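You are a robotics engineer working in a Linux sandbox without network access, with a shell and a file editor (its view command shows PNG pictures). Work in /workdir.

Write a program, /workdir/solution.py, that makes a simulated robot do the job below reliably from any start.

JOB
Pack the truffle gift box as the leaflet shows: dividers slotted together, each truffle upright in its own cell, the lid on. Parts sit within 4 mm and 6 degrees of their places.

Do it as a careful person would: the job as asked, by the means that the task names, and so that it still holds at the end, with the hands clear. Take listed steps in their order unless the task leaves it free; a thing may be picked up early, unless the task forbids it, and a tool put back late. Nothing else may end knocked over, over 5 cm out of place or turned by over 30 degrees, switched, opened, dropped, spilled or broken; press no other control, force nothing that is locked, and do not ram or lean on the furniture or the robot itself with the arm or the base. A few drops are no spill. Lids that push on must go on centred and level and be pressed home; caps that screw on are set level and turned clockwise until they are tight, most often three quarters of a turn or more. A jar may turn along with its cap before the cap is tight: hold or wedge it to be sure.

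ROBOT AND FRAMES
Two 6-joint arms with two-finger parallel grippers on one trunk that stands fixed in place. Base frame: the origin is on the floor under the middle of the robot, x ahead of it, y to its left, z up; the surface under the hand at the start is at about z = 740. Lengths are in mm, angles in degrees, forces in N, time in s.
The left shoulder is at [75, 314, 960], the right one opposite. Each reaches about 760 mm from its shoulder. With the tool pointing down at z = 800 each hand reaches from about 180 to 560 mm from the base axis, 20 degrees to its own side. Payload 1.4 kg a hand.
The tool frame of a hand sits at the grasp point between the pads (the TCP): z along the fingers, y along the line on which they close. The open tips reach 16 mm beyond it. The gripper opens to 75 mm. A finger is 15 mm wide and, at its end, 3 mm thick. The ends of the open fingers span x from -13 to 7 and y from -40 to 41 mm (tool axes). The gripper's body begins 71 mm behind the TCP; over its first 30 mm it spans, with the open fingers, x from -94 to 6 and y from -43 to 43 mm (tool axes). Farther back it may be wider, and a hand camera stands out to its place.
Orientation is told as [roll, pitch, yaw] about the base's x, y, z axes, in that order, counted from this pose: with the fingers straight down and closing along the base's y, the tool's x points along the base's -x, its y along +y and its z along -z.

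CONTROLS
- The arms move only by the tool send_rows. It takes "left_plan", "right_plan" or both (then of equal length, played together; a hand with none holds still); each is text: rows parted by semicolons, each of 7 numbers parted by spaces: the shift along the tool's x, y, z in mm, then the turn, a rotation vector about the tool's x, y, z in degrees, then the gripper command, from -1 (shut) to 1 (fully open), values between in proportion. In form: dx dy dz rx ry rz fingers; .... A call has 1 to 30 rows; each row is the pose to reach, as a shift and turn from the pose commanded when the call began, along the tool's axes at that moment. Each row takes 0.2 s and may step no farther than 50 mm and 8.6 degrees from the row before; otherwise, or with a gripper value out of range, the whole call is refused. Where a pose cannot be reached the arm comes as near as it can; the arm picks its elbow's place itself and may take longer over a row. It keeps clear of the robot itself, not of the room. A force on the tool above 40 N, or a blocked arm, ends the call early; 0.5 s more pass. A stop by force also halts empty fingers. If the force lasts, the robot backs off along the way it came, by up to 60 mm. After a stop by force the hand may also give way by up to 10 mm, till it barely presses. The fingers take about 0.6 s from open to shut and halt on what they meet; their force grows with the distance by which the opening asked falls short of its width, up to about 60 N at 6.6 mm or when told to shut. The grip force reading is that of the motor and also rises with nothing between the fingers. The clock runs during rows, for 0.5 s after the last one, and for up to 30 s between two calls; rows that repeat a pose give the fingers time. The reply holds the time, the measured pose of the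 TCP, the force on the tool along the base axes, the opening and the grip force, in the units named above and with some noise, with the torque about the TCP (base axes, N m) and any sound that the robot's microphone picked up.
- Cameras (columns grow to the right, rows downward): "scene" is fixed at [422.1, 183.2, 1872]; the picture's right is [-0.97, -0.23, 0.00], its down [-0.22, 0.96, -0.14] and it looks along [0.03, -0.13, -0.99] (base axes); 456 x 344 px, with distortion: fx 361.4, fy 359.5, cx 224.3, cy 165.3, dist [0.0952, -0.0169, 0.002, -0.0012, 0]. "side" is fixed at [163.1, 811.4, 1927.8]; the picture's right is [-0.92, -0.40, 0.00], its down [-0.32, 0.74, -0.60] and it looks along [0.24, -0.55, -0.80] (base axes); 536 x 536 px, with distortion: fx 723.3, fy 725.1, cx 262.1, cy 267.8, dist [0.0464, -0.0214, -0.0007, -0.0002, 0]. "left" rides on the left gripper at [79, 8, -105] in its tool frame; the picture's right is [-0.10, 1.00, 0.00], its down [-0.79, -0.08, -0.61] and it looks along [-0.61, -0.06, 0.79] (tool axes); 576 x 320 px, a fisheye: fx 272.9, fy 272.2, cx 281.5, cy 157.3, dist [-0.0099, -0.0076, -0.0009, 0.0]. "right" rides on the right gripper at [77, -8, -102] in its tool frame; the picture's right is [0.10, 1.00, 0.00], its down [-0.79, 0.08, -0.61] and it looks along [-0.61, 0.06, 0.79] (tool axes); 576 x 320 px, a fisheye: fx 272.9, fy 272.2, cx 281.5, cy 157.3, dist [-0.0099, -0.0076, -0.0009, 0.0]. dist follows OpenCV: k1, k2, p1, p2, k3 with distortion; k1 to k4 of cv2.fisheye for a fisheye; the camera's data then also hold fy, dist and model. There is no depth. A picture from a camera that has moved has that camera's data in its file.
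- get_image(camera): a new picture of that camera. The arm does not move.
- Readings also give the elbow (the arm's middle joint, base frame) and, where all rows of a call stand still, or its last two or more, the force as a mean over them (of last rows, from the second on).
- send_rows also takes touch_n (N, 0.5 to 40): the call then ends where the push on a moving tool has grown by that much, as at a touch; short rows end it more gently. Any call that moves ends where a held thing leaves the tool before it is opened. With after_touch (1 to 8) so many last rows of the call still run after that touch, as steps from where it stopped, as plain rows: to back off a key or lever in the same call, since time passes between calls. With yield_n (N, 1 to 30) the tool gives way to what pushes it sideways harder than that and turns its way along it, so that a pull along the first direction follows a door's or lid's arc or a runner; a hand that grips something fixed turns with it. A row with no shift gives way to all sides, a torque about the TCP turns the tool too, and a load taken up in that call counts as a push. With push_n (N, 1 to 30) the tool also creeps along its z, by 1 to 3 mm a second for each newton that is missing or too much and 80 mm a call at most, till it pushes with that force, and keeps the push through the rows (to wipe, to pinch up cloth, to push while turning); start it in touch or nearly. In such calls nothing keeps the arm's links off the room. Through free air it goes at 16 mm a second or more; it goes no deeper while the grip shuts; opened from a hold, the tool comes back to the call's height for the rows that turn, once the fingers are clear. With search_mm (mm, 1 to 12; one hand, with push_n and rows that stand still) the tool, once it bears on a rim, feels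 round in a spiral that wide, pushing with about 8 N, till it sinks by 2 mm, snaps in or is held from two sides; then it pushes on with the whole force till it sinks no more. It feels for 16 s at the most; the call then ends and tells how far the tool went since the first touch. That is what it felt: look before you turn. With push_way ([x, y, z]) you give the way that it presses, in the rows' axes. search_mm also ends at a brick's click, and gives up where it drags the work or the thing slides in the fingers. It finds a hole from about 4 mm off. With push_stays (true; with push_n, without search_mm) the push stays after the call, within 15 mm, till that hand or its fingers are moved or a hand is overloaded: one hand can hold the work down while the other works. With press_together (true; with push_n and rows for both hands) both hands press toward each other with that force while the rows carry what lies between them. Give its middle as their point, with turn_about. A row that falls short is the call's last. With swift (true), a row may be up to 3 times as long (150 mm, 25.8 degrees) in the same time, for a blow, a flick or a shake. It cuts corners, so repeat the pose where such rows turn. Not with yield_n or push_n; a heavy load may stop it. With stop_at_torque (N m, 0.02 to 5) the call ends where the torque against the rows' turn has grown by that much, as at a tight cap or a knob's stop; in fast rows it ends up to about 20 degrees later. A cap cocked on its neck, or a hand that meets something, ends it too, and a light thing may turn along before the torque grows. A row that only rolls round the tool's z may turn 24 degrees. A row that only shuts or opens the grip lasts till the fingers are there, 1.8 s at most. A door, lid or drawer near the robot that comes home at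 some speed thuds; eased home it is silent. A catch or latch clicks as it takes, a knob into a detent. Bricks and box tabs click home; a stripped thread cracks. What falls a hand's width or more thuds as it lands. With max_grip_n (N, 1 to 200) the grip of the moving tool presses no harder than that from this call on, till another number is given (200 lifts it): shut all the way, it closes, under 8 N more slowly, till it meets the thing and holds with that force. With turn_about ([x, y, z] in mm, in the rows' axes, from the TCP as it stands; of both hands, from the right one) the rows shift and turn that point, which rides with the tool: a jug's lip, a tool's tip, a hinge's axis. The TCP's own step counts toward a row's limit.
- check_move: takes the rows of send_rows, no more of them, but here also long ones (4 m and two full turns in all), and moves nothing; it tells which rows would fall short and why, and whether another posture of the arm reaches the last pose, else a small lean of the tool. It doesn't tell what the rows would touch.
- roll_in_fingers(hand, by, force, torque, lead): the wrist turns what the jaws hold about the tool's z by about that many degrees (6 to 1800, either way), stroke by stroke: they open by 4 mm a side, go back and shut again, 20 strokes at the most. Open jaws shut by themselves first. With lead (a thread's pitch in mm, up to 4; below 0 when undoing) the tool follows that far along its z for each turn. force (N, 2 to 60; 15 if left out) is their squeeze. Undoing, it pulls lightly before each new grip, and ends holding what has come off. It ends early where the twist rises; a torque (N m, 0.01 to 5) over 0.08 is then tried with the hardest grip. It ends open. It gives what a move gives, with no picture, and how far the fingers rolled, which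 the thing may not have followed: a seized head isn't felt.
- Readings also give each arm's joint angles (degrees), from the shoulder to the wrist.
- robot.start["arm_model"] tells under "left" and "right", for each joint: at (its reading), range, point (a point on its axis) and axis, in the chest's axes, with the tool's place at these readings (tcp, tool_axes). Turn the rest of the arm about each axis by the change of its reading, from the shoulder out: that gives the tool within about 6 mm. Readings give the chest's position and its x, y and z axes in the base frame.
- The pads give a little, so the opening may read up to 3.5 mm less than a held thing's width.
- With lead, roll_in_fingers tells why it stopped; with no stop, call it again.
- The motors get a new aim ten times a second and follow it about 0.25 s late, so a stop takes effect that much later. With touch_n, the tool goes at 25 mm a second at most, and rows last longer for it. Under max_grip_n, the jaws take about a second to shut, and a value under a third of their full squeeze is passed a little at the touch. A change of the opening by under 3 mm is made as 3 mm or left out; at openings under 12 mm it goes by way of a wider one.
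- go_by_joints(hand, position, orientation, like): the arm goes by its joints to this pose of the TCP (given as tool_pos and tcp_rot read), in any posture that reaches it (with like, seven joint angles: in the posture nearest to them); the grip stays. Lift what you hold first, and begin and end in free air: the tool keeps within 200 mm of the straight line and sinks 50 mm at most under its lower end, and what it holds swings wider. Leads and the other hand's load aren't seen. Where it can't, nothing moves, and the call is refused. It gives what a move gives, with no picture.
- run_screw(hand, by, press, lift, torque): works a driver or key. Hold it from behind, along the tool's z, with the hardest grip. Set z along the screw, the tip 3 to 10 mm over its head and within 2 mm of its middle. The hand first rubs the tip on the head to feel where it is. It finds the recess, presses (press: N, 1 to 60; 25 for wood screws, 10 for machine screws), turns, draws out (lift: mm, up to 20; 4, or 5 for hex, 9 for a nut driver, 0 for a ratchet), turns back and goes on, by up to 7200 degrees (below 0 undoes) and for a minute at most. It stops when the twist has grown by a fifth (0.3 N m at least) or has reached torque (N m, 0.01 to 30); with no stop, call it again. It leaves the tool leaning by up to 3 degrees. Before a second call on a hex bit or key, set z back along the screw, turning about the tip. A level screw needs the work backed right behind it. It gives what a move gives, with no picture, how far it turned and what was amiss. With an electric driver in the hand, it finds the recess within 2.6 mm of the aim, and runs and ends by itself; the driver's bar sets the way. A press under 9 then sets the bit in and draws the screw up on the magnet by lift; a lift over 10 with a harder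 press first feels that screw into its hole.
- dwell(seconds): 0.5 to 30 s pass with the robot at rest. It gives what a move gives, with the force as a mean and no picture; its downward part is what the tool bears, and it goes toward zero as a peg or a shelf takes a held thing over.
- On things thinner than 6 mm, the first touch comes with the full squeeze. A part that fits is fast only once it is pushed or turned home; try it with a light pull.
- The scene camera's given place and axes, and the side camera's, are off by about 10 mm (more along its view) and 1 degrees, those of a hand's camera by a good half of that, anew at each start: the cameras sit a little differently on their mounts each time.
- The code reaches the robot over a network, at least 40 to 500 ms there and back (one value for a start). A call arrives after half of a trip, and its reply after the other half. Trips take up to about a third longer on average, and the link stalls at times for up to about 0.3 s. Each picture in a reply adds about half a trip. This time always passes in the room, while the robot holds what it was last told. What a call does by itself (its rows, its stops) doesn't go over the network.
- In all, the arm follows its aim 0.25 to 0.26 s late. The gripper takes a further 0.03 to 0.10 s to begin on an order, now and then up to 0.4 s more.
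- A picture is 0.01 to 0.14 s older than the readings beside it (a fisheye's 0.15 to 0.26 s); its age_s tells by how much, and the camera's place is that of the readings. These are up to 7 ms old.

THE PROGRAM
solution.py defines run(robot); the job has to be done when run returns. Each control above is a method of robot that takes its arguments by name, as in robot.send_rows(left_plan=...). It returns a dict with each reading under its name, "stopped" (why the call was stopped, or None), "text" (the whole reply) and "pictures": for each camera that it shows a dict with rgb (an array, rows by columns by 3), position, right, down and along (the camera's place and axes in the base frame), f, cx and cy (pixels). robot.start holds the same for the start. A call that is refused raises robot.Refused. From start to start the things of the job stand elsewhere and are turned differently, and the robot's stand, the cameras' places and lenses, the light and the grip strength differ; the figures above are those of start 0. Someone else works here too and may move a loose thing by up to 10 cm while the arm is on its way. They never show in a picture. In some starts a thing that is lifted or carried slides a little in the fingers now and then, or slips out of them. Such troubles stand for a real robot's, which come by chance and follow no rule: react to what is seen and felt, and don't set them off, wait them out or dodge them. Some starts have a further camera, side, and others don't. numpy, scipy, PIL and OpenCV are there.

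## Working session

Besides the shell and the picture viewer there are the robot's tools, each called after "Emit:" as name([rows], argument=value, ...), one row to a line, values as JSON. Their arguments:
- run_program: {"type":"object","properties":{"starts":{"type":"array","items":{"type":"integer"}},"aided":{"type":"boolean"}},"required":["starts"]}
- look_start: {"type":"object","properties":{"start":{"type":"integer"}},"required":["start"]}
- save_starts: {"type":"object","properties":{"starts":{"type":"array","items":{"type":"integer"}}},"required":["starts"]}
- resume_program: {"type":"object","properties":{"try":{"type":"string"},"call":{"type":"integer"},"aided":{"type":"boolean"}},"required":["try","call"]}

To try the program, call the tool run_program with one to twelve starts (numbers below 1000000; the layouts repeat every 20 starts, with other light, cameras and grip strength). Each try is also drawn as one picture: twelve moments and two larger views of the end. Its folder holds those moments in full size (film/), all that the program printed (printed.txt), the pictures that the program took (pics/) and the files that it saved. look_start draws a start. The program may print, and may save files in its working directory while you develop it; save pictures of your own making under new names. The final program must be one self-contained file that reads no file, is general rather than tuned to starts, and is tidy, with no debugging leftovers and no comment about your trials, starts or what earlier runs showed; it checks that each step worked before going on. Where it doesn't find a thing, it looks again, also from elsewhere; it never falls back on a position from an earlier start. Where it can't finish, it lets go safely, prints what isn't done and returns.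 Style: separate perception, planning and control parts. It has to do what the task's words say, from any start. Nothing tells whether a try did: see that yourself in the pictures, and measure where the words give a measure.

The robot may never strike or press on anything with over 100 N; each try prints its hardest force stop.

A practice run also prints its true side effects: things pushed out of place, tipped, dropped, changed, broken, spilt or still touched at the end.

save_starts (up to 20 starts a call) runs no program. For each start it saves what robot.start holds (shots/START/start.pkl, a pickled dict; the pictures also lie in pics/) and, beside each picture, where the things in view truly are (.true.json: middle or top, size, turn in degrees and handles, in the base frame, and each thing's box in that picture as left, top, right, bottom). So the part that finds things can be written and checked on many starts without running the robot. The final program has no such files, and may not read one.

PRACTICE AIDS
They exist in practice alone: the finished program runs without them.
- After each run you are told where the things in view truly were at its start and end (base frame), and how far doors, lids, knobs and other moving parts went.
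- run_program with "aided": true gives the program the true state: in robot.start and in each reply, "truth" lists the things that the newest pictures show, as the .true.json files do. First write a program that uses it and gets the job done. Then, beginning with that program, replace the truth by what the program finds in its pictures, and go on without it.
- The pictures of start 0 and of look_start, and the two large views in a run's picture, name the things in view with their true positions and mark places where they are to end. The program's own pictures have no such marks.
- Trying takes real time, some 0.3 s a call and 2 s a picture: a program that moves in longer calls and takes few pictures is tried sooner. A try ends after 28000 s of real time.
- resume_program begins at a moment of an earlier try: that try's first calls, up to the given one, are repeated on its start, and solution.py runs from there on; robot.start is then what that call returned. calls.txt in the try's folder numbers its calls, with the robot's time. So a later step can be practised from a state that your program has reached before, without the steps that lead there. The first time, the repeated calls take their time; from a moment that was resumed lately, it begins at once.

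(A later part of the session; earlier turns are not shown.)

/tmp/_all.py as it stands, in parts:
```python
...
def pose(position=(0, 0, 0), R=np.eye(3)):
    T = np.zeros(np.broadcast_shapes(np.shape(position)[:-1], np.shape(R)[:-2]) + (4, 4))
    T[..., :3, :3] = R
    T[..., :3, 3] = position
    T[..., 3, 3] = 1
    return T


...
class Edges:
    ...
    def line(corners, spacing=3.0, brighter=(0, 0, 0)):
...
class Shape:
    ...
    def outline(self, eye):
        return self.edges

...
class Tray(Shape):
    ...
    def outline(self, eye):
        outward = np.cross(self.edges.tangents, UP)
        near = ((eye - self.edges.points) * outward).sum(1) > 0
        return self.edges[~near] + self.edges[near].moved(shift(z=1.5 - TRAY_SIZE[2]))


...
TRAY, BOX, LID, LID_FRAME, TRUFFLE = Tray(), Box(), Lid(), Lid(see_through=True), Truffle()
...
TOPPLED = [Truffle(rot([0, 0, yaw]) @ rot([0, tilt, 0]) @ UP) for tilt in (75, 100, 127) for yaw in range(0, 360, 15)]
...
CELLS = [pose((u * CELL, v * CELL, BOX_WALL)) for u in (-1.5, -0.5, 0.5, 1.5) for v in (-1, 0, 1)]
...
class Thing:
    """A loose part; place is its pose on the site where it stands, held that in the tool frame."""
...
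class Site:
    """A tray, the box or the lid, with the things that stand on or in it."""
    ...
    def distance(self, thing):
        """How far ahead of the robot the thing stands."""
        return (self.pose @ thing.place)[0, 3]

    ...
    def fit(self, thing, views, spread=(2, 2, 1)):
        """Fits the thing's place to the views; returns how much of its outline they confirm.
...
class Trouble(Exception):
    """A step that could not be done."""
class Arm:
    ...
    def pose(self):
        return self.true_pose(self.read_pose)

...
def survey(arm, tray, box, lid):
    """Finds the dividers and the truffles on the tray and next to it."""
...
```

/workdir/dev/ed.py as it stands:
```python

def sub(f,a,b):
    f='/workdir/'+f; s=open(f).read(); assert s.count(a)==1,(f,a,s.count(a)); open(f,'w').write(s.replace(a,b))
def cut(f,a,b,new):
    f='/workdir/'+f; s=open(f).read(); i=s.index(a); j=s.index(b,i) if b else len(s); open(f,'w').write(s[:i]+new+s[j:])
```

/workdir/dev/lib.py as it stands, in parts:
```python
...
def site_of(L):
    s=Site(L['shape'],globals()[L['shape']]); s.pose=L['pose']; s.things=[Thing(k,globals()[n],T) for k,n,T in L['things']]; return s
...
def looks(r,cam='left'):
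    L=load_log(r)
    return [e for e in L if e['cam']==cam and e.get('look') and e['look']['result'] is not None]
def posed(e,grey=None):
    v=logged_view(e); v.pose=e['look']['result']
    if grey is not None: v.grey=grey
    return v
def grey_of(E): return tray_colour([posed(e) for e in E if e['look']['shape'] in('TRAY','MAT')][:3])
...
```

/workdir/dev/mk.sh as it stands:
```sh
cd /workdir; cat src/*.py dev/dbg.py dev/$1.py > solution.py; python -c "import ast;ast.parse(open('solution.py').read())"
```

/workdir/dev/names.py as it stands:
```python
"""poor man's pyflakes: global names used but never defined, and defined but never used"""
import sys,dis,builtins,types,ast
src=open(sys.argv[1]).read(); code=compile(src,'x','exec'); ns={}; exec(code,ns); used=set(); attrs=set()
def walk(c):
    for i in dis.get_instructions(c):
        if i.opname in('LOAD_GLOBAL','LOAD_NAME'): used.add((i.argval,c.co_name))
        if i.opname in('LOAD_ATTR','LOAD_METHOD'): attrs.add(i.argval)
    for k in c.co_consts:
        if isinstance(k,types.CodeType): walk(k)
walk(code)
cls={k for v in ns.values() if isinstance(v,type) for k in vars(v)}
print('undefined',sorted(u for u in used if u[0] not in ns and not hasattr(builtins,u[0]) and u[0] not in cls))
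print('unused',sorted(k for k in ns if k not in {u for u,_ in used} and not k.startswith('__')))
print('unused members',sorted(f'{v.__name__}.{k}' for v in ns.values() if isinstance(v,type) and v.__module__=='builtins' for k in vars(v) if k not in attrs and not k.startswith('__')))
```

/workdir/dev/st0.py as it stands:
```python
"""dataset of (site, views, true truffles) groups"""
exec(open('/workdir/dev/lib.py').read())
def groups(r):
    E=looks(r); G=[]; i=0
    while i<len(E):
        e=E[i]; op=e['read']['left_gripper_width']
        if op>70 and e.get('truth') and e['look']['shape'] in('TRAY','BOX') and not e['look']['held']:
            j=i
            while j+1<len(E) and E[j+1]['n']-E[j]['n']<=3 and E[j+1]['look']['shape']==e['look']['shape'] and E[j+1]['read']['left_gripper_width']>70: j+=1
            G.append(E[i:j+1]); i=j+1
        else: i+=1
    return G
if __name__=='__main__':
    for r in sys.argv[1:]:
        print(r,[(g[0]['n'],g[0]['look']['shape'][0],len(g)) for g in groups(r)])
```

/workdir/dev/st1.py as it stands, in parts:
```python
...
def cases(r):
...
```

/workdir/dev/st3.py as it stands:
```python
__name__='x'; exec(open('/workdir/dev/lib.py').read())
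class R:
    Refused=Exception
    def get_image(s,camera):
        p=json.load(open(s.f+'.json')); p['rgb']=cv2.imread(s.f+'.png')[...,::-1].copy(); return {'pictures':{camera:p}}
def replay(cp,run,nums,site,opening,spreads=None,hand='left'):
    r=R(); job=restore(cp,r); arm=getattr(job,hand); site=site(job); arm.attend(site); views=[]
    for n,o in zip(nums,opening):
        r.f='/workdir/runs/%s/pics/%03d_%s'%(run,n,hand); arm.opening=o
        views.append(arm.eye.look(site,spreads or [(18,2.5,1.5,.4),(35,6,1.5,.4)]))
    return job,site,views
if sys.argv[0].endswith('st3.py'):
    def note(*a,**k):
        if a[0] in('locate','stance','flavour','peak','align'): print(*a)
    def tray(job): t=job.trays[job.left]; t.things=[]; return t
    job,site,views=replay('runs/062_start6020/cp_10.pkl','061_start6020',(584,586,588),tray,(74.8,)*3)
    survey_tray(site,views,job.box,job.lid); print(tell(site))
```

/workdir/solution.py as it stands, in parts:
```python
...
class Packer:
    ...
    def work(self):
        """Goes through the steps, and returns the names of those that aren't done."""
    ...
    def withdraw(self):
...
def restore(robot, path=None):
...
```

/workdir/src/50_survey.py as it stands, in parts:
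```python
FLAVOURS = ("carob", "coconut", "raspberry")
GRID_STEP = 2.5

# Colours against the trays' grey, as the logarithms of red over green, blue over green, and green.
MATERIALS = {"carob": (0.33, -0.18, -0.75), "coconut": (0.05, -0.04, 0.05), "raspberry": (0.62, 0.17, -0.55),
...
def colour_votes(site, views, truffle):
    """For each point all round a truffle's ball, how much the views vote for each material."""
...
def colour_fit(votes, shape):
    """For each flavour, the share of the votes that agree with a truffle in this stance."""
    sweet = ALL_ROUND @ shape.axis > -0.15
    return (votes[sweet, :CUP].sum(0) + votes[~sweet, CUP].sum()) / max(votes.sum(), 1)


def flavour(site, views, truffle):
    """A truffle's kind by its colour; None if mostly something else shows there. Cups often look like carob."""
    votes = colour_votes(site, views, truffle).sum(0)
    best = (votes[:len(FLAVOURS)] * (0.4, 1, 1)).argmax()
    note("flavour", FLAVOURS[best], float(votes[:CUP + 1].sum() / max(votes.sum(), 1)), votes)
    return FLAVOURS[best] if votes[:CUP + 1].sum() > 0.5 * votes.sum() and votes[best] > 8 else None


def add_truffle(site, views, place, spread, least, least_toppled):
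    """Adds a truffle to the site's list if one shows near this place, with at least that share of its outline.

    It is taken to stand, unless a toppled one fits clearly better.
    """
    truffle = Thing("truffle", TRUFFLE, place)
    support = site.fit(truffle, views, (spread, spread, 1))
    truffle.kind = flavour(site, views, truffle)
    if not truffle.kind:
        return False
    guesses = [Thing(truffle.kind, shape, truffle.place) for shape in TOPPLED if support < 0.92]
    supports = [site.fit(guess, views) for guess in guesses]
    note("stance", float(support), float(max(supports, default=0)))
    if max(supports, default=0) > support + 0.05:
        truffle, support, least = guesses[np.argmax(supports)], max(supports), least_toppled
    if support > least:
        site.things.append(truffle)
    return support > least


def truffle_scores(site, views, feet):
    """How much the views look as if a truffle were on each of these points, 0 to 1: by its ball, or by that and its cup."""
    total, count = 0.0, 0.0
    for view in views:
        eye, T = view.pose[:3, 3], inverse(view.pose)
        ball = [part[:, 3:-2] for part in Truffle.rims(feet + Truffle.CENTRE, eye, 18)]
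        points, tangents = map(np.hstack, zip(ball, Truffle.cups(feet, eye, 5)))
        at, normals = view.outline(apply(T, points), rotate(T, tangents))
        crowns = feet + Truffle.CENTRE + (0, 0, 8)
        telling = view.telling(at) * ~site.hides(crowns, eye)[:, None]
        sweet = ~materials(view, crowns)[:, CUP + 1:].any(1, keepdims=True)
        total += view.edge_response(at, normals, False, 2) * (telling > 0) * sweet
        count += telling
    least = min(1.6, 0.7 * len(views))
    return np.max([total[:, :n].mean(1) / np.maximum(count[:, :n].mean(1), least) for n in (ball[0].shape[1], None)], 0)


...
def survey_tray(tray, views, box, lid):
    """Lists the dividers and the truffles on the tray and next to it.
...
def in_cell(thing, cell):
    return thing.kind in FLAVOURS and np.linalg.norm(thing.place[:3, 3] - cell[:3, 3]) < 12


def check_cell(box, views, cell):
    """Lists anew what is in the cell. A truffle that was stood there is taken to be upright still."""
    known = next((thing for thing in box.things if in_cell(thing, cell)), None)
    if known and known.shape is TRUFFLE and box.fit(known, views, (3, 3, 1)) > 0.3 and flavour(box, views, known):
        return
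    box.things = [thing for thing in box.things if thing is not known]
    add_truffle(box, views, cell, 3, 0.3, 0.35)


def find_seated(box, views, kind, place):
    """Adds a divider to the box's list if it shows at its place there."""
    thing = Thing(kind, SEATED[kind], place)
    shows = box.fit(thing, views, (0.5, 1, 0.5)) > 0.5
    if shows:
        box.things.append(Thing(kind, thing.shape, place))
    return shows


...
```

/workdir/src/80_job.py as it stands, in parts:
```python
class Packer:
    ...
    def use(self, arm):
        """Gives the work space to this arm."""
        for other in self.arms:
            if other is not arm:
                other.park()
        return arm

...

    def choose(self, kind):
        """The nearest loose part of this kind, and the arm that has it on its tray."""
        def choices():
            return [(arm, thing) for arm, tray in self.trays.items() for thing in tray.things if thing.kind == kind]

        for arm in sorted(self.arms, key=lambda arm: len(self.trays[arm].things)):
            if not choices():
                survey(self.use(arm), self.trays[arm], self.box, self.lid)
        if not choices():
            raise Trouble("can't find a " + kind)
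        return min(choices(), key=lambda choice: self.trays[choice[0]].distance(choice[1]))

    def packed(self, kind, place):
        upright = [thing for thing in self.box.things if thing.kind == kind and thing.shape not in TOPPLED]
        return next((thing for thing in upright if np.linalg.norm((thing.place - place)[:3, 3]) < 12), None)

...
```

View /tmp/a.png

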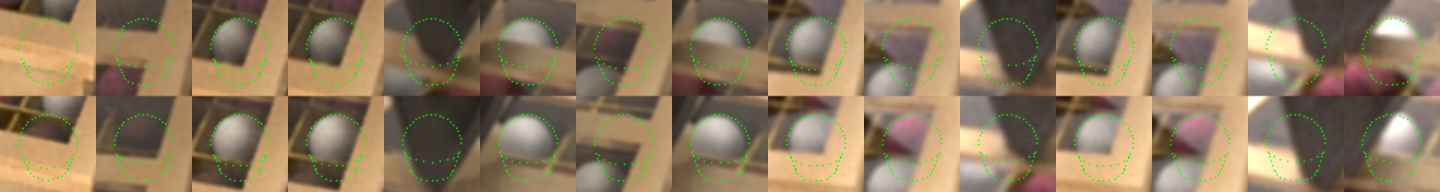

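```bash
cd /workdir; python - <<'E'
exec(open('dev/ed.py').read())
cut('src/50_survey.py','def add_truffle','def truffle_scores','''def as_toppled(site, views, truffle, support):
    """The upright truffle laid over, and how much of that outline shows, if that fits the views clearly better; else None.

    Where the cup's colour shows tells the most. The outline counts too, but little in a cell, which hides most of it.
    """
    weight = 0.1 if site.shape is BOX and any(in_cell(truffle, cell) for cell in CELLS) else 1.0
    votes = colour_votes(site, views, truffle)
    upright = colour_fit(votes, TRUFFLE).max() + weight * support
    options = []
    for shape in sorted(TOPPLED, key=lambda shape: -colour_fit(votes, shape).max())[:12]:
        if colour_fit(votes, shape).max() + weight > upright + CLEARLY:
            guess = Thing("truffle", shape, truffle.place)
            shown = site.fit(guess, views, instead_of=truffle)
            agreement = colour_fit(colour_votes(site, views, guess, truffle), shape)
            guess.kind = FLAVOURS[agreement.argmax()]
            options.append((agreement.max() + weight * shown - upright, guess, shown))
    gain, *best = max(options, key=lambda option: option[0], default=(0, None))
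    note("stance", float(support), float(gain), weight)
    return best if gain > CLEARLY and votes.sum() > 25 else None


def add_truffle(site, views, place, spread, least, least_toppled):
    """Adds a truffle to the site's list if one shows near this place, with at least that share of its outline."""
    truffle = Thing("truffle", TRUFFLE, place)
    support = site.fit(truffle, views, (spread, spread, 1))
    truffle.kind = flavour(site, views, truffle)
    if not truffle.kind:
        return False
    toppled = as_toppled(site, views, truffle, support)
    if toppled:
        (truffle, support), least = toppled, least_toppled
    if support > least:
        site.things.append(truffle)
    return support > least


''')
E
grep -n "instead_of\|site.fit\|box.fit\|tray.fit" src/*.py | wc -l
```

```text
10
```

```bash
cd /workdir; python - <<'E'
exec(open('dev/ed.py').read())
sub('src/50_survey.py','site.fit(guess, views, instead_of=truffle)','site.fit(guess, views)')
sub('src/50_survey.py','colour_votes(site, views, guess, truffle)','colour_votes(site, views, guess)')
sub('src/50_survey.py','GRID_STEP = 2.5\n','GRID_STEP = 2.5\nCLEARLY = 0.08   # by how much a lying truffle has to fit the views better than a standing one\n')
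cut('src/50_survey.py','def check_cell','def find_seated','''def check_cell(box, views, cell):
    """Lists anew what is in the cell. A truffle that still stands there keeps its kind."""
    known = next((thing for thing in box.things if in_cell(thing, cell)), None)
    box.things = [thing for thing in box.things if thing is not known]
    support = box.fit(known, views, (3, 3, 1)) if known and known.shape is TRUFFLE else 0
    if support > 0.3 and flavour(box, views, known) and not as_toppled(box, views, known, support):
        box.things.append(known)
    else:
        add_truffle(box, views, cell, 3, 0.3, 0.35)


''')
cut('src/80_job.py','    def choose(self','    def packed','''    def choose(self, kind):
        """The nearest loose part of this kind, and the arm that has it on its tray. A lying truffle's kind is unsure."""
        def choices(unsure=()):
            return [(arm, thing) for arm, tray in self.trays.items() for thing in tray.things
                    if thing.kind == kind or thing.shape in unsure]

        for arm in sorted(self.arms, key=lambda arm: len(self.trays[arm].things)):
            if not choices():
                survey(self.use(arm), self.trays[arm], self.box, self.lid)
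        options = choices() or choices(TOPPLED if kind in FLAVOURS else ())
        if not options:
            raise Trouble("can't find a " + kind)
        return min(options, key=lambda choice: self.trays[choice[0]].distance(choice[1]))

''')
E
cat > dev/st10.py <<'E'
"""survey_tray on logged surveys against the truth"""
__name__='x'; __import__('sys').argv[0]='st10'; exec(open('/workdir/dev/st1.py').read())
import time
far=Site('far',BOX); far.pose=pose((3000,0,0))
N=[]
def note(*a,**k):
    if a[0] in('stance','peak','flavour'): N.append(a)
for r in sys.argv[1:]:
    for key,site,views,ts in cases(r):
        if key[2]!='TRAY' or len(views)<3: continue
        site.things=[]; t0=time.time(); N.clear(); survey_tray(site,views,far,far); line=[]
        got=list(site.truffles)
        for t in ts:
            m=[g for g in got if np.linalg.norm((g.place-t.place)[:2,3])<12]
            if not m: line.append('MISS %s%d'%(t.kind[:3],t.tilt)); continue
            g=m[0]; got.remove(g); tilt=np.degrees(np.arccos(g.shape.axis[2]))
            if (tilt>40)!=(t.tilt>40): line.append('WRONG %s%d>%d'%(t.kind[:3],t.tilt,tilt))
            elif t.tilt>40: line.append('%d>%.0f%s'%(t.tilt,tilt,'' if g.kind==t.kind else '(%s>%s)'%(t.kind[:3],g.kind[:3])))
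            elif g.kind!=t.kind: line.append('KIND %s>%s'%(t.kind,g.kind))
        print(key[:2],len(ts),'%.0fs'%(time.time()-t0),*line,'| extra',[(g.kind[:3],int(g.shape is not TRUFFLE)) for g in got],flush=True)
E
(OMP_NUM_THREADS=1 python dev/st10.py 067_start6020 062_start6020 062_start6035 > /tmp/x1.log 2>&1 &) ; OMP_NUM_THREADS=1 python dev/st10.py 068_start6033 069_start6035 062_start6033; sleep 20; cat /tmp/x1.log
```

```text
('068_start6033', 268) 10 4s | extra [('ras', 0), ('ras', 0)]
('068_start6033', 355) 10 7s 127>127 74>75 99>100 74>75 74>75 99>100 | extra [('ras', 0), ('ras', 1)]
('068_start6033', 361) 10 9s 127>127 74>75 99>100 74>75 74>75 99>100 | extra [('ras', 0), ('ras', 1)]
('068_start6033', 367) 10 8s 127>127 74>75 99>100 74>75 74>75 99>100 | extra [('ras', 0), ('ras', 1)]
('068_start6033', 373) 10 7s 127>127 74>75 99>100 74>75 74>75 99>100 | extra [('ras', 0), ('ras', 1)]
('069_start6035', 260) 10 4s | extra [('ras', 0), ('ras', 0)]
('069_start6035', 346) 10 5s 127>127 74>75 99>100 74>75 | extra [('ras', 0), ('ras', 0)]
('069_start6035', 352) 10 5s MISS car127 74>75 99>100 74>75 | extra [('ras', 0), ('ras', 0)]
('069_start6035', 358) 10 5s 127>127 74>75 99>100 74>75 | extra [('ras', 0), ('ras', 0)]
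('069_start6035', 364) 10 5s 127>127 74>75 99>100 74>75 | extra [('ras', 0), ('ras', 0)]
('062_start6033', 47) 10 6s | extra [('ras', 0), ('ras', 0)]
('067_start6020', 292) 10 5s MISS coc0 MISS coc0 MISS coc0 MISS ras0 MISS ras0 | extra [('ras', 0), ('coc', 0), ('ras', 0), ('ras', 0), ('coc', 0), ('ras', 0), ('coc', 0)]
('067_start6020', 398) 9 7s MISS car74 MISS car74 MISS car0 MISS car74 MISS coc99 MISS coc0 MISS coc74 MISS coc0 MISS ras74 | extra [('car', 0), ('ras', 0), ('coc', 0), ('ras', 1), ('coc', 1), ('car', 1), ('car', 1), ('coc', 0), ('ras', 1), ('coc', 1), ('car', 1)]
('067_start6020', 404) 9 8s 74>75 74>75 MISS car74 MISS coc99 MISS coc0 MISS coc74 MISS coc0 MISS ras74 | extra [('ras', 1), ('coc', 0), ('ras', 0), ('coc', 1), ('ras', 1), ('car', 1), ('coc', 0), ('coc', 1)]
('067_start6020', 410) 9 6s 74>75 74>75 MISS car74 99>100 MISS coc74 MISS coc0 MISS ras74 | extra [('ras', 0), ('coc', 0), ('ras', 1), ('coc', 1), ('ras', 1), ('car', 1)]
('067_start6020', 416) 9 8s 74>75 74>75 MISS car74 MISS coc99 MISS coc0 MISS coc74 MISS coc0 MISS ras74 | extra [('ras', 0), ('coc', 0), ('ras', 1), ('car', 1), ('ras', 1), ('coc', 0), ('coc', 1), ('coc', 1)]
('067_start6020', 422) 9 7s 74>75 74>75 MISS car74 99>100 MISS coc74 MISS coc0 MISS ras74 | extra [('ras', 0), ('coc', 0), ('ras', 1), ('car', 1), ('ras', 1), ('coc', 1)]
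('062_start6020', 47) 10 6s MISS coc0 MISS coc0 MISS ras0 MISS ras0 | extra [('ras', 0), ('ras', 0), ('ras', 0), ('coc', 0), ('coc', 0), ('ras', 0)]
('062_start6020', 120) 10 4s MISS coc0 MISS coc0 MISS ras0 MISS ras0 | extra [('ras', 0), ('ras', 0), ('ras', 0), ('coc', 0), ('coc', 0), ('ras', 0)]
('062_start6035', 46) 10 4s | extra [('ras', 0), ('ras', 0)]
```

```bash
cd /workdir; sed -i "s/if a\[0\] in('locate','stance','flavour','peak','align'): print(\*a)/if a[0] in('stance',): print(*a)/" dev/st3.py; python dev/st3.py | tail -7; cat > dev/st11.py <<'E'
"""false alarms of the lying test in cells / on trays, unaided logs"""
__name__='x'; __import__('sys').argv[0]='st11'; exec(open('/workdir/dev/st1.py').read())
N=[]
def note(*a,**k):
    if a[0]=='stance': N.append(a)
far=Site('far',BOX); far.pose=pose((3000,0,0))
for r in sys.argv[1:]:
    E=looks(r); 
    try: grey=grey_of(E)
    except Exception as e: print(r,'no grey'); continue
    G=[]; i=0; out=[]
    for a,b in zip(E,E[1:]):
        La,Lb=a['look'],b['look']
        if La['shape']==Lb['shape']=='BOX' and b['n']-a['n']==2 and a['read']['left_gripper_width']>70 and b['read']['left_gripper_width']>70 and not any(k=='lid' for k,_,_ in Lb['things']) and np.linalg.norm(La['result'][:3,3]-Lb['result'][:3,3])>50 and abs(La['result'][2,3]-Lb['result'][2,3])<10:
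            site=site_of(Lb); views=[posed(a,grey),posed(b,grey)]; gains=[]
            for t in list(site.truffles):
                site.things.remove(t); s=site.fit(t,views,(3,3,1)); V=colour_votes(site,views,t)
                gains.append(max(colour_fit(V,sh).max() for sh in TOPPLED)-colour_fit(V,TRUFFLE).max())
                if as_toppled(site,views,t,s): gains[-1]+=10
                site.things.append(t)
            if gains: out.append((a['n'],len(gains),round(max(gains),3)))
    print(r,grey.round(),out,flush=True)
E
OMP_NUM_THREADS=1 python dev/st11.py 053_start4000 053_start401{0,1,2,3,4,5,6,7,8} 062_start6020 062_start6033 062_start6035 052_start4006 2>&1 | tail -20
```

```text
stance 0.7133757961783439 0.5124753611981989 1.0
stance 0.7070063694267515 0.5142149788696968 1.0
[('ras', 444, 280, 748, 'az-107', 't100')]
053_start4000 [132. 129. 124.] [(513, 12, np.float64(-0.006))]
053_start4010 [119. 118. 111.] [(491, 12, np.float64(-0.008))]
053_start4011 [137. 139. 132.] [(502, 12, np.float64(-0.003)), (538, 12, np.float64(-0.003)), (553, 12, np.float64(-0.003)), (568, 12, np.float64(-0.003))]
053_start4012 [122. 121. 116.] [(528, 12, np.float64(-0.003)), (545, 12, np.float64(-0.003))]
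053_start4013 [104. 101. 100.] [(495, 12, np.float64(-0.003)), (512, 12, np.float64(-0.003))]
053_start4014 [144. 142. 137.] [(491, 12, np.float64(-0.002)), (506, 12, np.float64(0.001))]
053_start4015 [160. 153. 143.] [(522, 12, np.float64(-0.005)), (537, 12, np.float64(-0.003)), (553, 12, np.float64(-0.003)), (570, 12, np.float64(-0.003))]
053_start4016 [109. 105.  98.] [(489, 12, np.float64(-0.003))]
053_start4017 [174. 165. 157.] [(544, 12, np.float64(-0.003))]
053_start4018 [120. 119. 120.] [(488, 12, np.float64(-0.003))]
062_start6020 [105. 103.  99.] [(564, 12, np.float64(-0.008)), (583, 12, np.float64(-0.005))]
062_start6033 [117. 116. 112.] [(541, 12, np.float64(-0.008)), (555, 12, np.float64(-0.003))]
062_start6035 [148. 149. 150.] [(522, 12, np.float64(0.0)), (539, 12, np.float64(-0.003))]
052_start4006 no grey
```

```bash
cd /workdir; sed -n 80,120p dev/dbg.py; cat dev/e8.py; ls runs/068_start6033/*.pkl runs/069_start6035/*.pkl runs/067_start6020/*.pkl; for r in 067_start6020 068_start6033 069_start6035; do grep -n " step " runs/$r/notes.txt | tail -2; tail -1 runs/$r/calls.txt | cut -c1-100; head -2 runs/$r/notes.txt| cut -c1-80; done; head -3 runs/068_start6033/calls.txt | cut -c1-150
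```

```text
    steps, job.steps = job.steps, len(job.steps)
    P(open('cp_%s.pkl' % name, 'wb')).dump((STATE['n'], job)); job.steps = steps; note('checkpoint', name, 'call', STATE['n'])
    open('cp_%s.key' % name, 'w').write(repr(robot.last['left_tool_pos'] + robot.last['right_tool_pos']))


def restore(robot, path=None):
    import glob
    if path is None:
        here = np.array(list(robot.start['left_tool_pos']) + list(robot.start['right_tool_pos']))
        keys = sorted(glob.glob('/workdir/runs/*/cp_*.key'), reverse=True)
        path = min(keys, key=lambda k: round(np.abs(np.array(eval(open(k).read())) - here).max(), 2))[:-3] + 'pkl'
    print('resumed', path)
    class U(pickle.Unpickler):
        def persistent_load(s, k): return robot if k == 'robot' else robot.start if k == 'reply' else globals()[k]
    STATE['n'], job = U(open(path, 'rb')).load(); watch({a.hand: a.eye for a in job.arms})
    age = int(path.split("/")[-2][:3]); job.steps = job.plan()[-job.steps - (age < 40) - (age < 46):]; job.__dict__.setdefault("reopenings", 0); job.__dict__.setdefault("taken", None); job.troubled = False
    return job


def truth(name, near=None):
    ts = [t for t in STATE['truth'] or [] if name in t['name']]
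    if near is not None: ts = sorted(ts, key=lambda t: np.hypot(*(near[:2, 3] - t['centre'][:2])))[:1]
    return [(*[int(v) for v in t['centre']], int(t['yaw']), t['tilt']) for t in ts]


def report(site):
    print('site', site.pose[:3, 3], round(heading(site.pose), 1), [(t.kind[:5], *np.round((site.pose @ t.place)[:2, 3]).astype(int).tolist()) for t in site.things])


def main(robot):
    if robot.start['t'] > 1:
        job = restore(robot)
    else:
        job = Packer(robot); watch({a.hand: a.eye for a in job.arms})
    undone = job.work()
    job.withdraw()
    if undone: print('Not done from', undone[0], len(undone))
runs/067_start6020/cp_18.pkl
runs/067_start6020/log.pkl
runs/068_start6033/cp_18.pkl
runs/068_start6033/log.pkl
runs/069_start6035/cp_18.pkl
runs/069_start6035/log.pkl
4273: 426  851 step place a carob truffle
675 1049.3 s get_image
 290  489 move right [ 284.32 -310.75  872.01] [ 4.29 -0.7   1.92  0.27 -0.33  0
 291  491 move left [402.2  359.16 869.84] [-2.83 -0.08 -0.13  0.11 -0.05  0.55]
4706: 377  847 step place a carob truffle
579 1086.4 s get_image
 266  508 move right [ 280.31 -310.41  872.05] [ 0.3  -0.39  2.03  0.17 -0.19  0
 267  510 move left [384.99 408.36 871.02] [-1.45 -1.05  1.01 -0.03 -0.09  0.2 ]
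3459: 368  768 step place a carob truffle
590 953.0 s get_image
 258  476 move right [ 283.7  -310.25  869.3 ] [ 3.69 -0.26 -0.71  0.29 -0.02  0
 259  478 move left [391.28 417.21 869.72] [-1.69 -0.87 -0.27 -0.15  0.06  0.29]
1 1.5 s go_by_joints
2 2.9 s send_rows
3 4.8 s send_rows
```

```bash
cd /workdir; cat > dev/e25.py <<'E'


def main(robot):
    job = restore(robot); job.troubled = True
    undone = job.work()
    job.withdraw()
    if undone: print('Not done from', undone[0], len(undone))
E
sh dev/mk.sh e25; python dev/names.py solution.py | tail -3
```

```text
undefined [('_s', '<module>')]
unused ['MOVES', 'TOPPLED_0', 'TOPPLED_1', 'TOPPLED_10', 'TOPPLED_11', 'TOPPLED_12', 'TOPPLED_13', 'TOPPLED_14', 'TOPPLED_15', 'TOPPLED_16', 'TOPPLED_17', 'TOPPLED_18', 'TOPPLED_19', 'TOPPLED_2', 'TOPPLED_20', 'TOPPLED_21', 'TOPPLED_22', 'TOPPLED_23', 'TOPPLED_24', 'TOPPLED_25', 'TOPPLED_26', 'TOPPLED_27', 'TOPPLED_28', 'TOPPLED_29', 'TOPPLED_3', 'TOPPLED_30', 'TOPPLED_31', 'TOPPLED_32', 'TOPPLED_33', 'TOPPLED_34', 'TOPPLED_35', 'TOPPLED_36', 'TOPPLED_37', 'TOPPLED_38', 'TOPPLED_39', 'TOPPLED_4', 'TOPPLED_40', 'TOPPLED_41', 'TOPPLED_42', 'TOPPLED_43', 'TOPPLED_44', 'TOPPLED_45', 'TOPPLED_46', 'TOPPLED_47', 'TOPPLED_48', 'TOPPLED_49', 'TOPPLED_5', 'TOPPLED_50', 'TOPPLED_51', 'TOPPLED_52', 'TOPPLED_53', 'TOPPLED_54', 'TOPPLED_55', 'TOPPLED_56', 'TOPPLED_57', 'TOPPLED_58', 'TOPPLED_59', 'TOPPLED_6', 'TOPPLED_60', 'TOPPLED_61', 'TOPPLED_62', 'TOPPLED_63', 'TOPPLED_64', 'TOPPLED_65', 'TOPPLED_66', 'TOPPLED_67', 'TOPPLED_68', 'TOPPLED_69', 'TOPPLED_7', 'TOPPLED_70', 'TOPPLED_71', 'TOPPLED_8', 'TOPPLED_9', 'report', 'run']
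unused members []
```

Emit:
resume_program(try="068_start6033", call=377, aided=true)

```text
start 6033: the program ran to its end; ended at 2893 s after 1077 calls; force stops 0; side effects: carob truffle broken; coconut truffle broken; picture: runs/071_start6033/film.png
truly, at the start (base frame, mm): gift box middle [558.0, 17.0, 759.0], turned -55.0 degrees; long divider middle [658.0, 350.0, 759.0], turned -90.0 degrees; long divider middle [698.0, 350.0, 759.0], turned -90.0 degrees; short divider middle [448.0, -275.0, 759.0], turned -90.0 degrees; short divider middle [483.0, -275.0, 759.0], turned -90.0 degrees; short divider middle [518.0, -275.0, 759.0], turned -90.0 degrees; carob truffle middle [468.0, 437.0, 763.0], turned -90.0 degrees; carob truffle middle [468.0, 379.0, 763.0], turned -90.0 degrees; carob truffle middle [468.0, 321.0, 763.0], turned -90.0 degrees; carob truffle middle [468.0, 263.0, 763.0], turned -90.0 degrees; coconut truffle middle [528.0, 437.0, 763.0], turned -90.0 degrees; coconut truffle middle [528.0, 379.0, 763.0], turned -90.0 degrees; coconut truffle middle [528.0, 321.0, 763.0], turned -90.0 degrees; coconut truffle middle [528.0, 263.0, 763.0], turned -90.0 degrees; raspberry truffle middle [588.0, 437.0, 763.0], turned -90.0 degrees; raspberry truffle middle [588.0, 379.0, 763.0], turned -90.0 degrees
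truly, at the end (base frame, mm): gift box middle [410.0, 21.0, 759.0], turned -89.0 degrees; long divider middle [431.0, 22.0, 756.0], turned -89.0 degrees; long divider middle [389.0, 21.0, 756.0], turned -89.0 degrees; short divider middle [410.0, 21.0, 756.0], turned -178.0 degrees; short divider middle [411.0, -21.0, 756.0], turned -179.0 degrees; short divider middle [409.0, 64.0, 756.0], turned -178.0 degrees; carob truffle middle [367.0, 84.0, 760.0], turned -75.0 degrees; carob truffle middle [369.0, -41.0, 760.0], turned -97.0 degrees; carob truffle middle [452.0, -40.0, 760.0], turned -95.0 degrees; carob truffle middle [452.0, 85.0, 760.0], turned -63.0 degrees; coconut truffle middle [366.0, 41.0, 760.0], turned -148.0 degrees; coconut truffle middle [409.0, 84.0, 760.0], turned 165.0 degrees; coconut truffle middle [451.0, 2.0, 760.0], turned -136.0 degrees; coconut truffle middle [411.0, -42.0, 760.0], turned -173.0 degrees; raspberry truffle middle [411.0, 1.0, 760.0], turned 147.0 degrees; raspberry truffle middle [368.0, -1.0, 760.0], turned -103.0 degrees
resumed /workdir/runs/068_start6033/cp_18.pkl
Trouble (place a carob truffle): the left arm was stopped: stopped in row 10 (left hand): the held thing left the tool; the commanded pose is now the measured one
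Trouble (place a carob truffle): lost sight of the carob
Trouble (place a carob truffle): the carob isn't in the fingers
Trouble (place a carob truffle): the left arm was stopped: stopped in row 10 (left hand): the held thing left the tool; the commanded pose is now the measured one
Trouble (place a carob truffle): the left arm doesn't get there
Trouble (place a coconut truffle): can't stand a coconut up
Trouble (place a coconut truffle): the coconut isn't in the fingers
Trouble (check the truffles): a truffle stays off its place
Trouble (check the truffles): a truffle stays off its place
Trouble (check the truffles): a truffle stays off its place
```

```bash
cd /workdir; r=runs/071_start6033; grep -n " TROUBLE\| step \| righting\| rescued\| stray \| inspect\| centred\| through" $r/notes.txt | cut -d: -f2- | cut -c1-210; ls $r | grep -v "^fit_\|^cp_"; cat dev/t43.py
```

```text
 377  213 step place a carob truffle
 419  311 step place a carob truffle
 425  331 righting (np.float64(5.670240319339289), 0, -22, 0, 38)
 435  354 stray [328.67 252.27 748.  ] [(328, 258, 763, -103, 74)]
 439  371 TROUBLE place a carob truffle the left arm was stopped: stopped in row 10 (left hand): the held thing left the tool; the commanded pose is now the measured one
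 461  435 TROUBLE place a carob truffle lost sight of the carob
 487  506 TROUBLE place a carob truffle the carob isn't in the fingers
 529  604 step place a carob truffle
 535  621 righting (np.float64(13.906967938115084), 300, -22, 0, 38)
 545  641 stray [331.54 372.6  748.  ] [(329, 376, 762, -143, 74)]
 551  654 rescued [(330, 331, 763, -91, 0)]
 579  705 step place a carob truffle
 613  796 righting (np.float64(24.3904546221332), 345, 0, 12, 38)
 621  816 stray [391.88 311.21 748.  ] [(390, 315, 762, -135, 74)]
 625  828 TROUBLE place a carob truffle the left arm was stopped: stopped in row 10 (left hand): the held thing left the tool; the commanded pose is now the measured one
 673  949 righting (np.float64(7.381293058401644), 60, -22, -12, 38)
 682  971 stray [460.18 438.97 748.  ] [(460, 443, 762, -39, 74)]
 688  992 rescued [(327, 333, 763, -117, 0)]
 708 1045 righting (np.float64(21.115155299679472), 0, 0, 0, 38)
 716 1064 stray [466.9  242.14 748.  ] [(381, 258, 763, -89, 0)]
 722 1083 rescued [(324, 461, 763, 64, 127)]
 742 1135 righting (np.float64(27.71663706259575), 30, -22, 0, 38)
 751 1153 stray [324.09 458.88 748.  ] [(324, 461, 763, 64, 127)]
 757 1170 TROUBLE place a carob truffle the left arm doesn't get there
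 783 1232 righting (np.float64(1.74287764980836), 330, 38, 0, -22)
 791 1248 stray [377.69 306.69 748.  ] [(372, 312, 762, -122, 74)]
 797 1265 rescued [(401, 310, 763, -74, 0)]
 820 1318 step place a coconut truffle
 839 1355 step place a coconut truffle
 858 1399 step place a coconut truffle
 882 1452 step place a coconut truffle
 916 1537 righting (np.float64(0.47031559110900645), 15, -22, 0, 38)
 927 1556 stray [349.74 413.71 748.  ] [(422, 438, 762, -72, 126)]
 933 1574 rescued [(327, 333, 763, -117, 0)]
 953 1620 righting (np.float64(59.57565630630215), 345, -22, 0, 38)
 963 1638 stray [422.84 433.83 748.  ] [(422, 438, 762, -72, 126)]
 969 1655 rescued [(515, 310, 762, -58, 99)]
 975 1670 righting (np.float64(46.874448350856255), 15, 0, -12, 38)
 985 1689 stray [516.63 306.45 748.  ] [(515, 310, 762, -58, 99)]
 991 1704 rescued [(395, 291, 763, -93, 74)]
 997 1718 righting (np.float64(7.691088390342969), 30, -22, 12, 38)
1005 1735 stray [394.93 286.68 748.  ] [(395, 291, 763, -93, 74)]
1011 1752 rescued [(507, 307, 763, -149, 0)]
1017 1765 TROUBLE place a coconut truffle can't stand a coconut up
1043 1828 TROUBLE place a coconut truffle the coconut isn't in the fingers
1080 1913 step place a raspberry truffle
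1100 1951 step place a raspberry truffle
1121 1993 step place a raspberry truffle
1146 2031 step place a raspberry truffle
1164 2063 step push the left tray back
1171 2078 step push the right tray back
1171 2078 step check the truffles
1175 2087 inspect -0.7,-1.1 -2.9,-0.3 -0.8,-0.2 -0.7,+0.3 +0.2,-0.4 +0.6,+0.0 -0.8,-0.8 -2.7,-1.4 -0.7,+0.5 -0.4,-0.6 -1.7,-3.0 +0.2,-0.2
1193 2116 centred [-3.11  3.11] [(452, 85, 760, -63, 1)]
1206 2135 centred [-3.42 -0.78] [(366, 43, 760, -149, 0)]
1219 2159 centred [-1.64  0.78] [(411, 1, 760, 146, 0)]
1223 2170 inspect -0.6,-1.1 -2.1,+1.3 -0.2,-0.3 -0.8,+0.4 +0.1,-0.4 +0.6,+0.1 -0.8,-0.8 -2.8,-1.3 -1.0,+0.5 -0.5,-0.5 -1.8,+0.5 +0.0,-0.0
1234 2187 centred [-3.57 -0.64] [(366, 43, 760, -149, 0)]
1238 2195 inspect -0.8,-1.3 -2.2,+1.2 -0.5,-0.5 -0.7,+0.4 +0.1,-0.4 +0.6,-0.0 -0.9,-0.8 -3.0,-1.1 -0.7,+0.5 -0.5,-0.6 -1.7,+0.6 -0.0,+0.0
1249 2215 centred [-3.58 -0.61] [(366, 43, 760, -149, 0)]
1253 2224 inspect -0.8,-1.1 -2.2,+1.3 -0.5,-0.5 -0.8,+0.3 +0.1,-0.4 +0.6,-0.0 -0.9,-0.9 -2.9,-1.0 -0.9,+0.6 -0.5,-0.7 -1.7,+0.6 +0.1,+0.0
1264 2243 centred [-3.58 -0.68] [(366, 43, 760, -149, 0)]
1264 2243 TROUBLE check the truffles a truffle stays off its place
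1271 2256 inspect -0.7,-1.2 -2.2,+1.0 -1.3,-0.2 -0.8,+0.4 +0.2,-0.4 +0.6,+0.1 -0.9,-0.8 -2.7,-1.1 -0.8,+0.5 -0.6,-0.6 -1.8,+0.6 +0.1,-0.0
1286 2281 centred [-3.38 -0.64] [(366, 42, 760, -148, 0)]
1290 2291 inspect -0.8,-1.2 -2.2,+0.9 -0.7,-0.4 -0.7,+0.4 +0.1,-0.4 +0.6,+0.0 -0.8,-0.9 -2.4,-1.3 -0.7,+0.7 -0.4,-0.6 -1.7,+0.6 +0.0,+0.1
1301 2309 centred [-3.37 -0.67] [(366, 42, 760, -148, 0)]
1305 2319 inspect -0.6,-1.3 -2.1,+0.8 -0.6,-0.4 -0.8,+0.3 +0.1,-0.5 +0.6,+0.0 -0.8,-0.8 -2.5,-1.3 -0.9,+0.5 -0.5,-0.6 -1.7,+0.6 +0.0,+0.1
1316 2338 centred [-3.39 -0.7 ] [(366, 42, 760, -148, 0)]
1320 2345 inspect -0.8,-1.2 +1.5,+0.6 -1.7,-0.2 -0.6,+0.3 +0.1,-0.4 +0.6,+0.0 -0.9,-0.9 -2.4,-1.4 -0.9,+0.6 -0.6,-0.6 -1.8,+0.5 +0.1,+0.1
1333 2363 centred [-3.39 -0.54] [(366, 42, 760, -148, 0)]
1333 2363 TROUBLE check the truffles a truffle stays off its place
1340 2375 inspect -0.8,-1.1 +1.1,+0.1 -0.6,-0.5 -0.8,+0.5 +0.1,-0.5 +0.7,+0.0 -0.9,-0.9 -2.6,-1.1 -0.9,+0.5 -0.6,-0.6 -1.8,+0.6 +0.0,+0.0
1351 2391 centred [-3.28 -0.88] [(366, 42, 760, -148, 0)]
1355 2400 inspect -0.6,-1.1 +0.8,+0.1 -1.9,-0.1 -0.9,+0.4 +0.0,-0.4 +0.6,-0.0 -0.8,-0.9 -2.4,-1.4 -0.8,+0.5 -0.6,-0.6 -1.9,+0.6 +0.0,+0.0
1366 2417 centred [-3.34 -0.77] [(366, 42, 760, -148, 0)]
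1370 2425 inspect -0.6,-1.3 -2.0,+1.0 -0.4,-0.3 -0.8,+0.4 +0.1,-0.4 +0.6,-0.0 -0.9,-0.8 -2.5,-1.2 -0.9,+0.5 -0.5,-0.7 -1.9,+0.6 +0.0,+0.0
1383 2447 centred [-3.07 -0.92] [(366, 42, 760, -148, 0)]
1387 2455 inspect -0.8,-1.2 -2.2,+1.1 -1.0,-0.4 -0.8,+0.3 +0.1,-0.4 +0.6,+0.0 -0.9,-0.9 -2.1,-1.6 -0.7,+0.6 -0.6,-0.6 -1.7,+0.6 +0.1,+0.0
1398 2474 centred [-1.65 -1.16] [(366, 41, 760, -148, 0)]
1398 2474 TROUBLE check the truffles a truffle stays off its place
1405 2488 inspect -0.9,-1.3 -2.2,+1.2 -1.7,-0.3 -0.8,+0.5 +0.1,-0.5 +0.6,+0.0 -0.8,-0.8 -1.1,-1.4 -0.8,+0.6 -0.5,-0.6 -1.8,+0.6 +0.0,+0.0
1405 2488 step match the arms
1411 2499 step put the lid on
1446 2576 step check the truffles under the lid
1451 2587 through -1.5,-1.2 -1.6,-1.0 -0.8,-0.1 -0.6,-0.9 +0.4,+0.0 -1.4,-0.5 -1.0,-2.1 -1.7,+0.3 -0.7,-0.8 -1.8,+0.5 -0.5,-0.8
calls.txt
film
film.png
log.pkl
notes.txt
pics
printed.txt
solution.py
import pickle,sys,numpy as np
for r in sys.argv[1:]:
    L=pickle.load(open(f'runs/{r}/log.pkl','rb'))
    line=[];last=None
    print(r)
    for e in L:
        lk=e.get('look')
        held=lk and lk['held'] and lk['held'][0][0]=='TRUFFLE'
        if held:
            rd=e['read']; v=(rd[e['cam']+'_gripper_width'],rd[e['cam']+'_grip_force'])
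            line.append('%d:%.1f/%.1f'%(e['n'],*v))
        elif line: print('  ',' '.join(line)); line=[]
```

```bash
cd /workdir; r=runs/071_start6033; sed -n 85,200p src/60_arm.py; awk '$1>=425 && $1<=442' $r/notes.txt | grep -v " fit \| stance \| flavour \| peak " | cut -c1-200; awk '$1>=616 && $1<=626' $r/notes.txt | grep -v " fit \| stance \| flavour \| peak " | cut -c1-200
```

```text
    def _path(self, goals, step):
        """Poses as read, row by row: the tool goes straight while the wrist turns evenly.

        A nearly straight elbow has to bend fast for a small step, which makes the arm sway; there the rows are shorter.
        """
        here, path, shares = self.goal, [], np.linspace(0, 1, 13)
        for goal in goals:
            start, end = self.joints_for(here)[0], self.joints_for(goal)[0]
            change = difference(goal, here)

            def joints_at(share):
                R = self.true_pose(self.chain.forward(start + share * (end - start)))[:3, :3]
                return self.joints_for(pose(here[:3, 3] + share * change[:3], R))[0]

            turning = max(np.linalg.norm(change[3:]), abs(end[5] + end[0] - start[5] - start[0]))
            plain = max(np.linalg.norm(change[:3]) / step, turning / min(6.0, step / 2.5), 0.5)
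            bending = np.abs(np.diff([joints_at(share)[2] for share in shares])) / 10
            rows = np.cumsum([0, *np.maximum(plain * shares[1], bending)])
            ends = np.linspace(0, rows[-1], int(np.ceil(rows[-1])) + 1)[1:]
            path += [self.chain.forward(joints_at(share)) for share in np.interp(ends, rows, shares)]
            here = goal
        return path

    def move(self, *goals, step=35.0, opening=None, rest=2, touching=False, **options):
        """Goes through the goals; touching tells that the hand may end short of them.

        A move that ends in free air also corrects the estimate of where the motors aim.
        """
        path = self._path(goals, step) or [self.aim]
        path += [path[-1]] * rest
        if opening is not None:
            self.asked_opening, self.least_opening = opening, 0.0
        fingers = np.clip(2 * max(self.asked_opening, self.least_opening) / self.OPEN - 1, -1, 1)
        while path:
            part, path = path[:28], path[28:]
            rows = [" ".join("%.3f" % v for v in (*untwist(inverse(self.aim) @ T), fingers)) for T in part]
            self._call(self.robot.send_rows, **{self.hand + "_plan": "; ".join(rows)}, **options)
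            self.aim = part[-1]
            miss = difference(self.read_pose, self.aim)
            note("move", self.hand, self.pose[:3, 3], miss, self.force, self.opening, self.reply["stopped"])
            if self.reply["stopped"]:
                self.aim = self.read_pose
                if "left the tool" in self.reply["stopped"]:
                    self.load = None
                raise Trouble("the %s arm was stopped: %s" % (self.hand, self.reply["stopped"]))
        if goals and not touching:
            if miss[2] > 3 and self.force[2] > 9:
                raise Trouble("the %s hand came down on something" % self.hand)
            short = np.linalg.norm(miss[:3])
            self.aim = displaced(self.aim, miss * (0.5 if short < 6 else 1.0))
            if short > 25:
                raise Trouble("the %s arm doesn't get there" % self.hand)

    def settle(self, goal, within=0.7, tries=4):
        """Goes to the goal and works off what the joints' friction leaves."""
        for _ in range(tries):
            self.move(goal, step=15.0, rest=1)
            miss = difference(self.pose, goal)
            if np.linalg.norm(miss[:3]) < within and np.linalg.norm(miss[3:]) < 0.6 * within:
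                break

    def rise(self, by, **options):
        self.move(shift(z=by) @ self.goal, **options)

    def steered_to(self, goal):
        """Where to aim so that the tool gets to the goal, if it trails its aim as it does now."""
        return goal @ inverse(self.pose) @ self.goal

    def sink(self, most):
        """Goes on down in short steps till something bears the tool."""
        free = np.clip(self.force[2], 0.5, 2.5)
        for _ in range(int(most / 3)):
            self.rise(-3, touching=True)
            if self.force[2] > free + 3:
                break

    def fingers(self, opening, rest=3, **options):
        self.move(opening=opening, rest=rest, **options)

    def shut(self, force):
        """A gentle grip is kept at the opening where it halts, since shutting jaws step on whenever their force dips."""
        self.fingers(0, rest=7, max_grip_n=force)
        if force == GENTLE and self.opening > 16:
            self.least_opening = self.opening - 0.6

    def grip(self, site, thing, force):
        """Shuts the fingers on a thing of the site."""
        self.shut(force)
        site.things = [other for other in site.things if other is not thing]
        self.load, thing.source = thing, site

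    def let_go(self, opening):
        self.fingers(opening)
        self.load = None

    def park(self):
        """Goes up and back to the arm's own side, unless it is there."""
        here, goal = self.goal, parking_pose(self.side)
        if np.linalg.norm(difference(self.pose, goal)) > 20:
            self.move(at_height(here, max(here[2, 3], TABLE_Z + 110)), goal)

    def see(self, site, *spreads, **options):
        """Finds the site. A look that fails or corrects the hand by much is repeated: the arm may have swayed."""
        for _ in range(2):
            before = self.pose
            view = self.eye.look(site, spreads or (NEAR, FAR), **options)
            change = difference(self.pose, before)
            if view and abs(change[2]) < 4.5 and np.linalg.norm(change[3:]) < 1.3:
                break
        if not view:
            raise Trouble("lost sight of the " + site.name)
        return view

    def carrying_to(self, place):
        """The tool pose that has the load at this place."""
        return place @ inverse(self.load.held)
 425  321 locate left left tray 0.94 [ 0.55  0.3  -0.05  0.63  0.17  0.08]
 425  325 align 0.97 [ 0.01 -0.3   0.11  0.17  0.02  0.02]
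 425  326 align 0.96 [-0.04  0.25 -0.04 -0.08  0.01  0.06]
 425  326 align 0.97 [-0.06  0.07 -0.   -0.04 -0.03  0.02]
 425  329 survey [('ras', 449, 308, 748), ('coc', 385, 253, 748), ('ras', 452, 366, 748), ('car', 334, 372, 748, 'az-48'), ('ras', 468, 242, 748, 'az-18'), ('ras', 466, 437, 748, 'az71'), ('coc', 394,
 425  329 room 9.99
 425  331 righting (np.float64(5.670240319339289), 0, -22, 0, 38)
 426  343 move left [337.24 254.07 849.49] [ 1.56 -0.11  0.19  0.35 -0.36  0.52] [-3.5  0.  -0.4] 41.90 None
 427  344 move left [334.96 253.77 822.03] [-0.74 -0.41  2.69  0.1   0.16  0.13] [0.  0.4 0.7] 41.90 None
 428  345 move left [334.67 254.16 820.03] [-1.04 -0.01  0.69  0.    0.16  0.17] [-0.6 -0.1  1.4] 41.90 None
 429  346 locate left carob 0.82 [-2.93 -1.4  -0.    0.22 -0.    0.  ]
 430  348 move left [332.75 253.18 797.25] [ 0.06  0.22  0.91  0.01  0.17 -0.03] [0.  1.3 1.8] 41.90 None
 431  349 locate left carob 0.78 [ 0.16 -0.86 -0.    0.2  -0.    0.  ]
 432  350 move left [332.74 252.39 775.66] [-0.05  0.3   1.32  0.02  0.27 -0.13] [-2.4  1.2  1.6] 41.90 None
 433  351 locate left carob 0.72 [ 0.38 -0.09 -0.    0.02 -0.    0.  ]
 434  353 move left [332.52 252.   772.95] [-0.63  0.02 -1.36 -0.01 -0.13 -0.23] [-2.1  0.3 -0.6] 41.90 None
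 435  354 move left [332.62 252.   773.05] [-0.53  0.02 -1.26 -0.1  -0.12 -0.19] [0.  0.3 0.1] 41.90 None
 435  354 stray [328.67 252.27 748.  ] [(328, 258, 763, -103, 74)]
 436  358 move left [334.01 251.31 772.94] [ 1.14 -0.69 -0.73  0.03 -0.27 -0.03] [-1.5  1.  -0.4] 29.00 None
 437  360 move left [334.01 251.4  830.95] [ 1.14 -0.59 -2.73  0.04 -0.17 -0.03] [-0.4 -0.6 -2.6] 29.00 None
 438  365 move left [330.18 308.53 848.33] [-0.41 -1.56 -1.68 -0.22  0.19  0.39] [1.6 0.4 0.6] 29.00 None
 439  371 move left [331.31 309.13 772.81] [ 0.69 -0.96 -0.83  0.02 -0.11  0.08] [ 0.3  0.3 -1.5] 28.10 stopped in row 10 (left hand): the held thing left the tool; the commanded pose is now the measu
 439  371 TROUBLE place a carob truffle the left arm was stopped: stopped in row 10 (left hand): the held thing left the tool; the commanded pose is now the measured one
 440  375 move left [331.31 309.13 772.81] [0. 0. 0. 0. 0. 0.] [ 0.6  0.4 -0.8] 32.00 None
 441  379 move left [280.48 309.58 870.23] [ 0.5  -0.42  0.26 -0.01 -0.38  0.03] [-2.1  0.   0. ] 32.00 None
 442  380 move left [349.14  64.26 849.24] [-0.94 -0.07 -0.78  0.29  0.19  0.18] [-3.3  2.1  0.6] 74.90 None
 616  810 locate left coconut 0.69 [-0.98  2.29  0.    0.41  0.   -0.  ]
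 617  811 move left [392.12 310.38 796.93] [-0.13  0.59 -0.01  0.06 -0.14  0.38] [-0.6 -0.7  1.6] 41.90 None
 618  812 locate left coconut 0.64 [-1.11 -0.07  0.   -1.02  0.   -0.  ]
 619  814 move left [391.11 309.6  775.51] [-0.01 -0.21  0.58  0.06 -0.14  0.08] [-0.3 -0.4  2.4] 41.90 None
 620  815 locate left coconut 0.62 [ 0.01 -0.95  0.   -0.1   0.   -0.  ]
 621  816 move left [390.9  309.1  774.92] [-0.18  0.26 -0.01 -0.   -0.01 -0.01] [-1.7  0.6  1.5] 41.90 None
 621  816 stray [391.88 311.21 748.  ] [(390, 315, 762, -135, 74)]
 622  819 move left [391.1  309.1  774.71] [ 0.11  0.13 -0.21 -0.03 -0.1  -0.11] [-0.4 -0.1  2.9] 29.00 None
 623  822 move left [390.2  309.6  832.12] [-0.79  0.63 -2.81  0.03  0.09 -0.11] [ 0.1  0.  -1.6] 29.00 None
 624  825 move left [511.85 318.07 849.76] [-0.28 -0.59 -0.23  0.51  0.45 -0.55] [ 0.3 -0.2  2.2] 29.00 None
 625  828 move left [513.86 317.87 773.24] [ 1.72 -0.79 -0.39  0.52  0.15 -0.55] [-0.1  0.1  2.4] 28.40 stopped in row 10 (left hand): the held thing left the tool; the commanded pose is now the measu
 625  828 TROUBLE place a carob truffle the left arm was stopped: stopped in row 10 (left hand): the held thing left the tool; the commanded pose is now the measured one
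 626  831 move left [514.07 317.78 773.62] [ 0.2  -0.1   0.4   0.16 -0.1   0.02] [-0.2  0.8  0.9] 32.30 None
```

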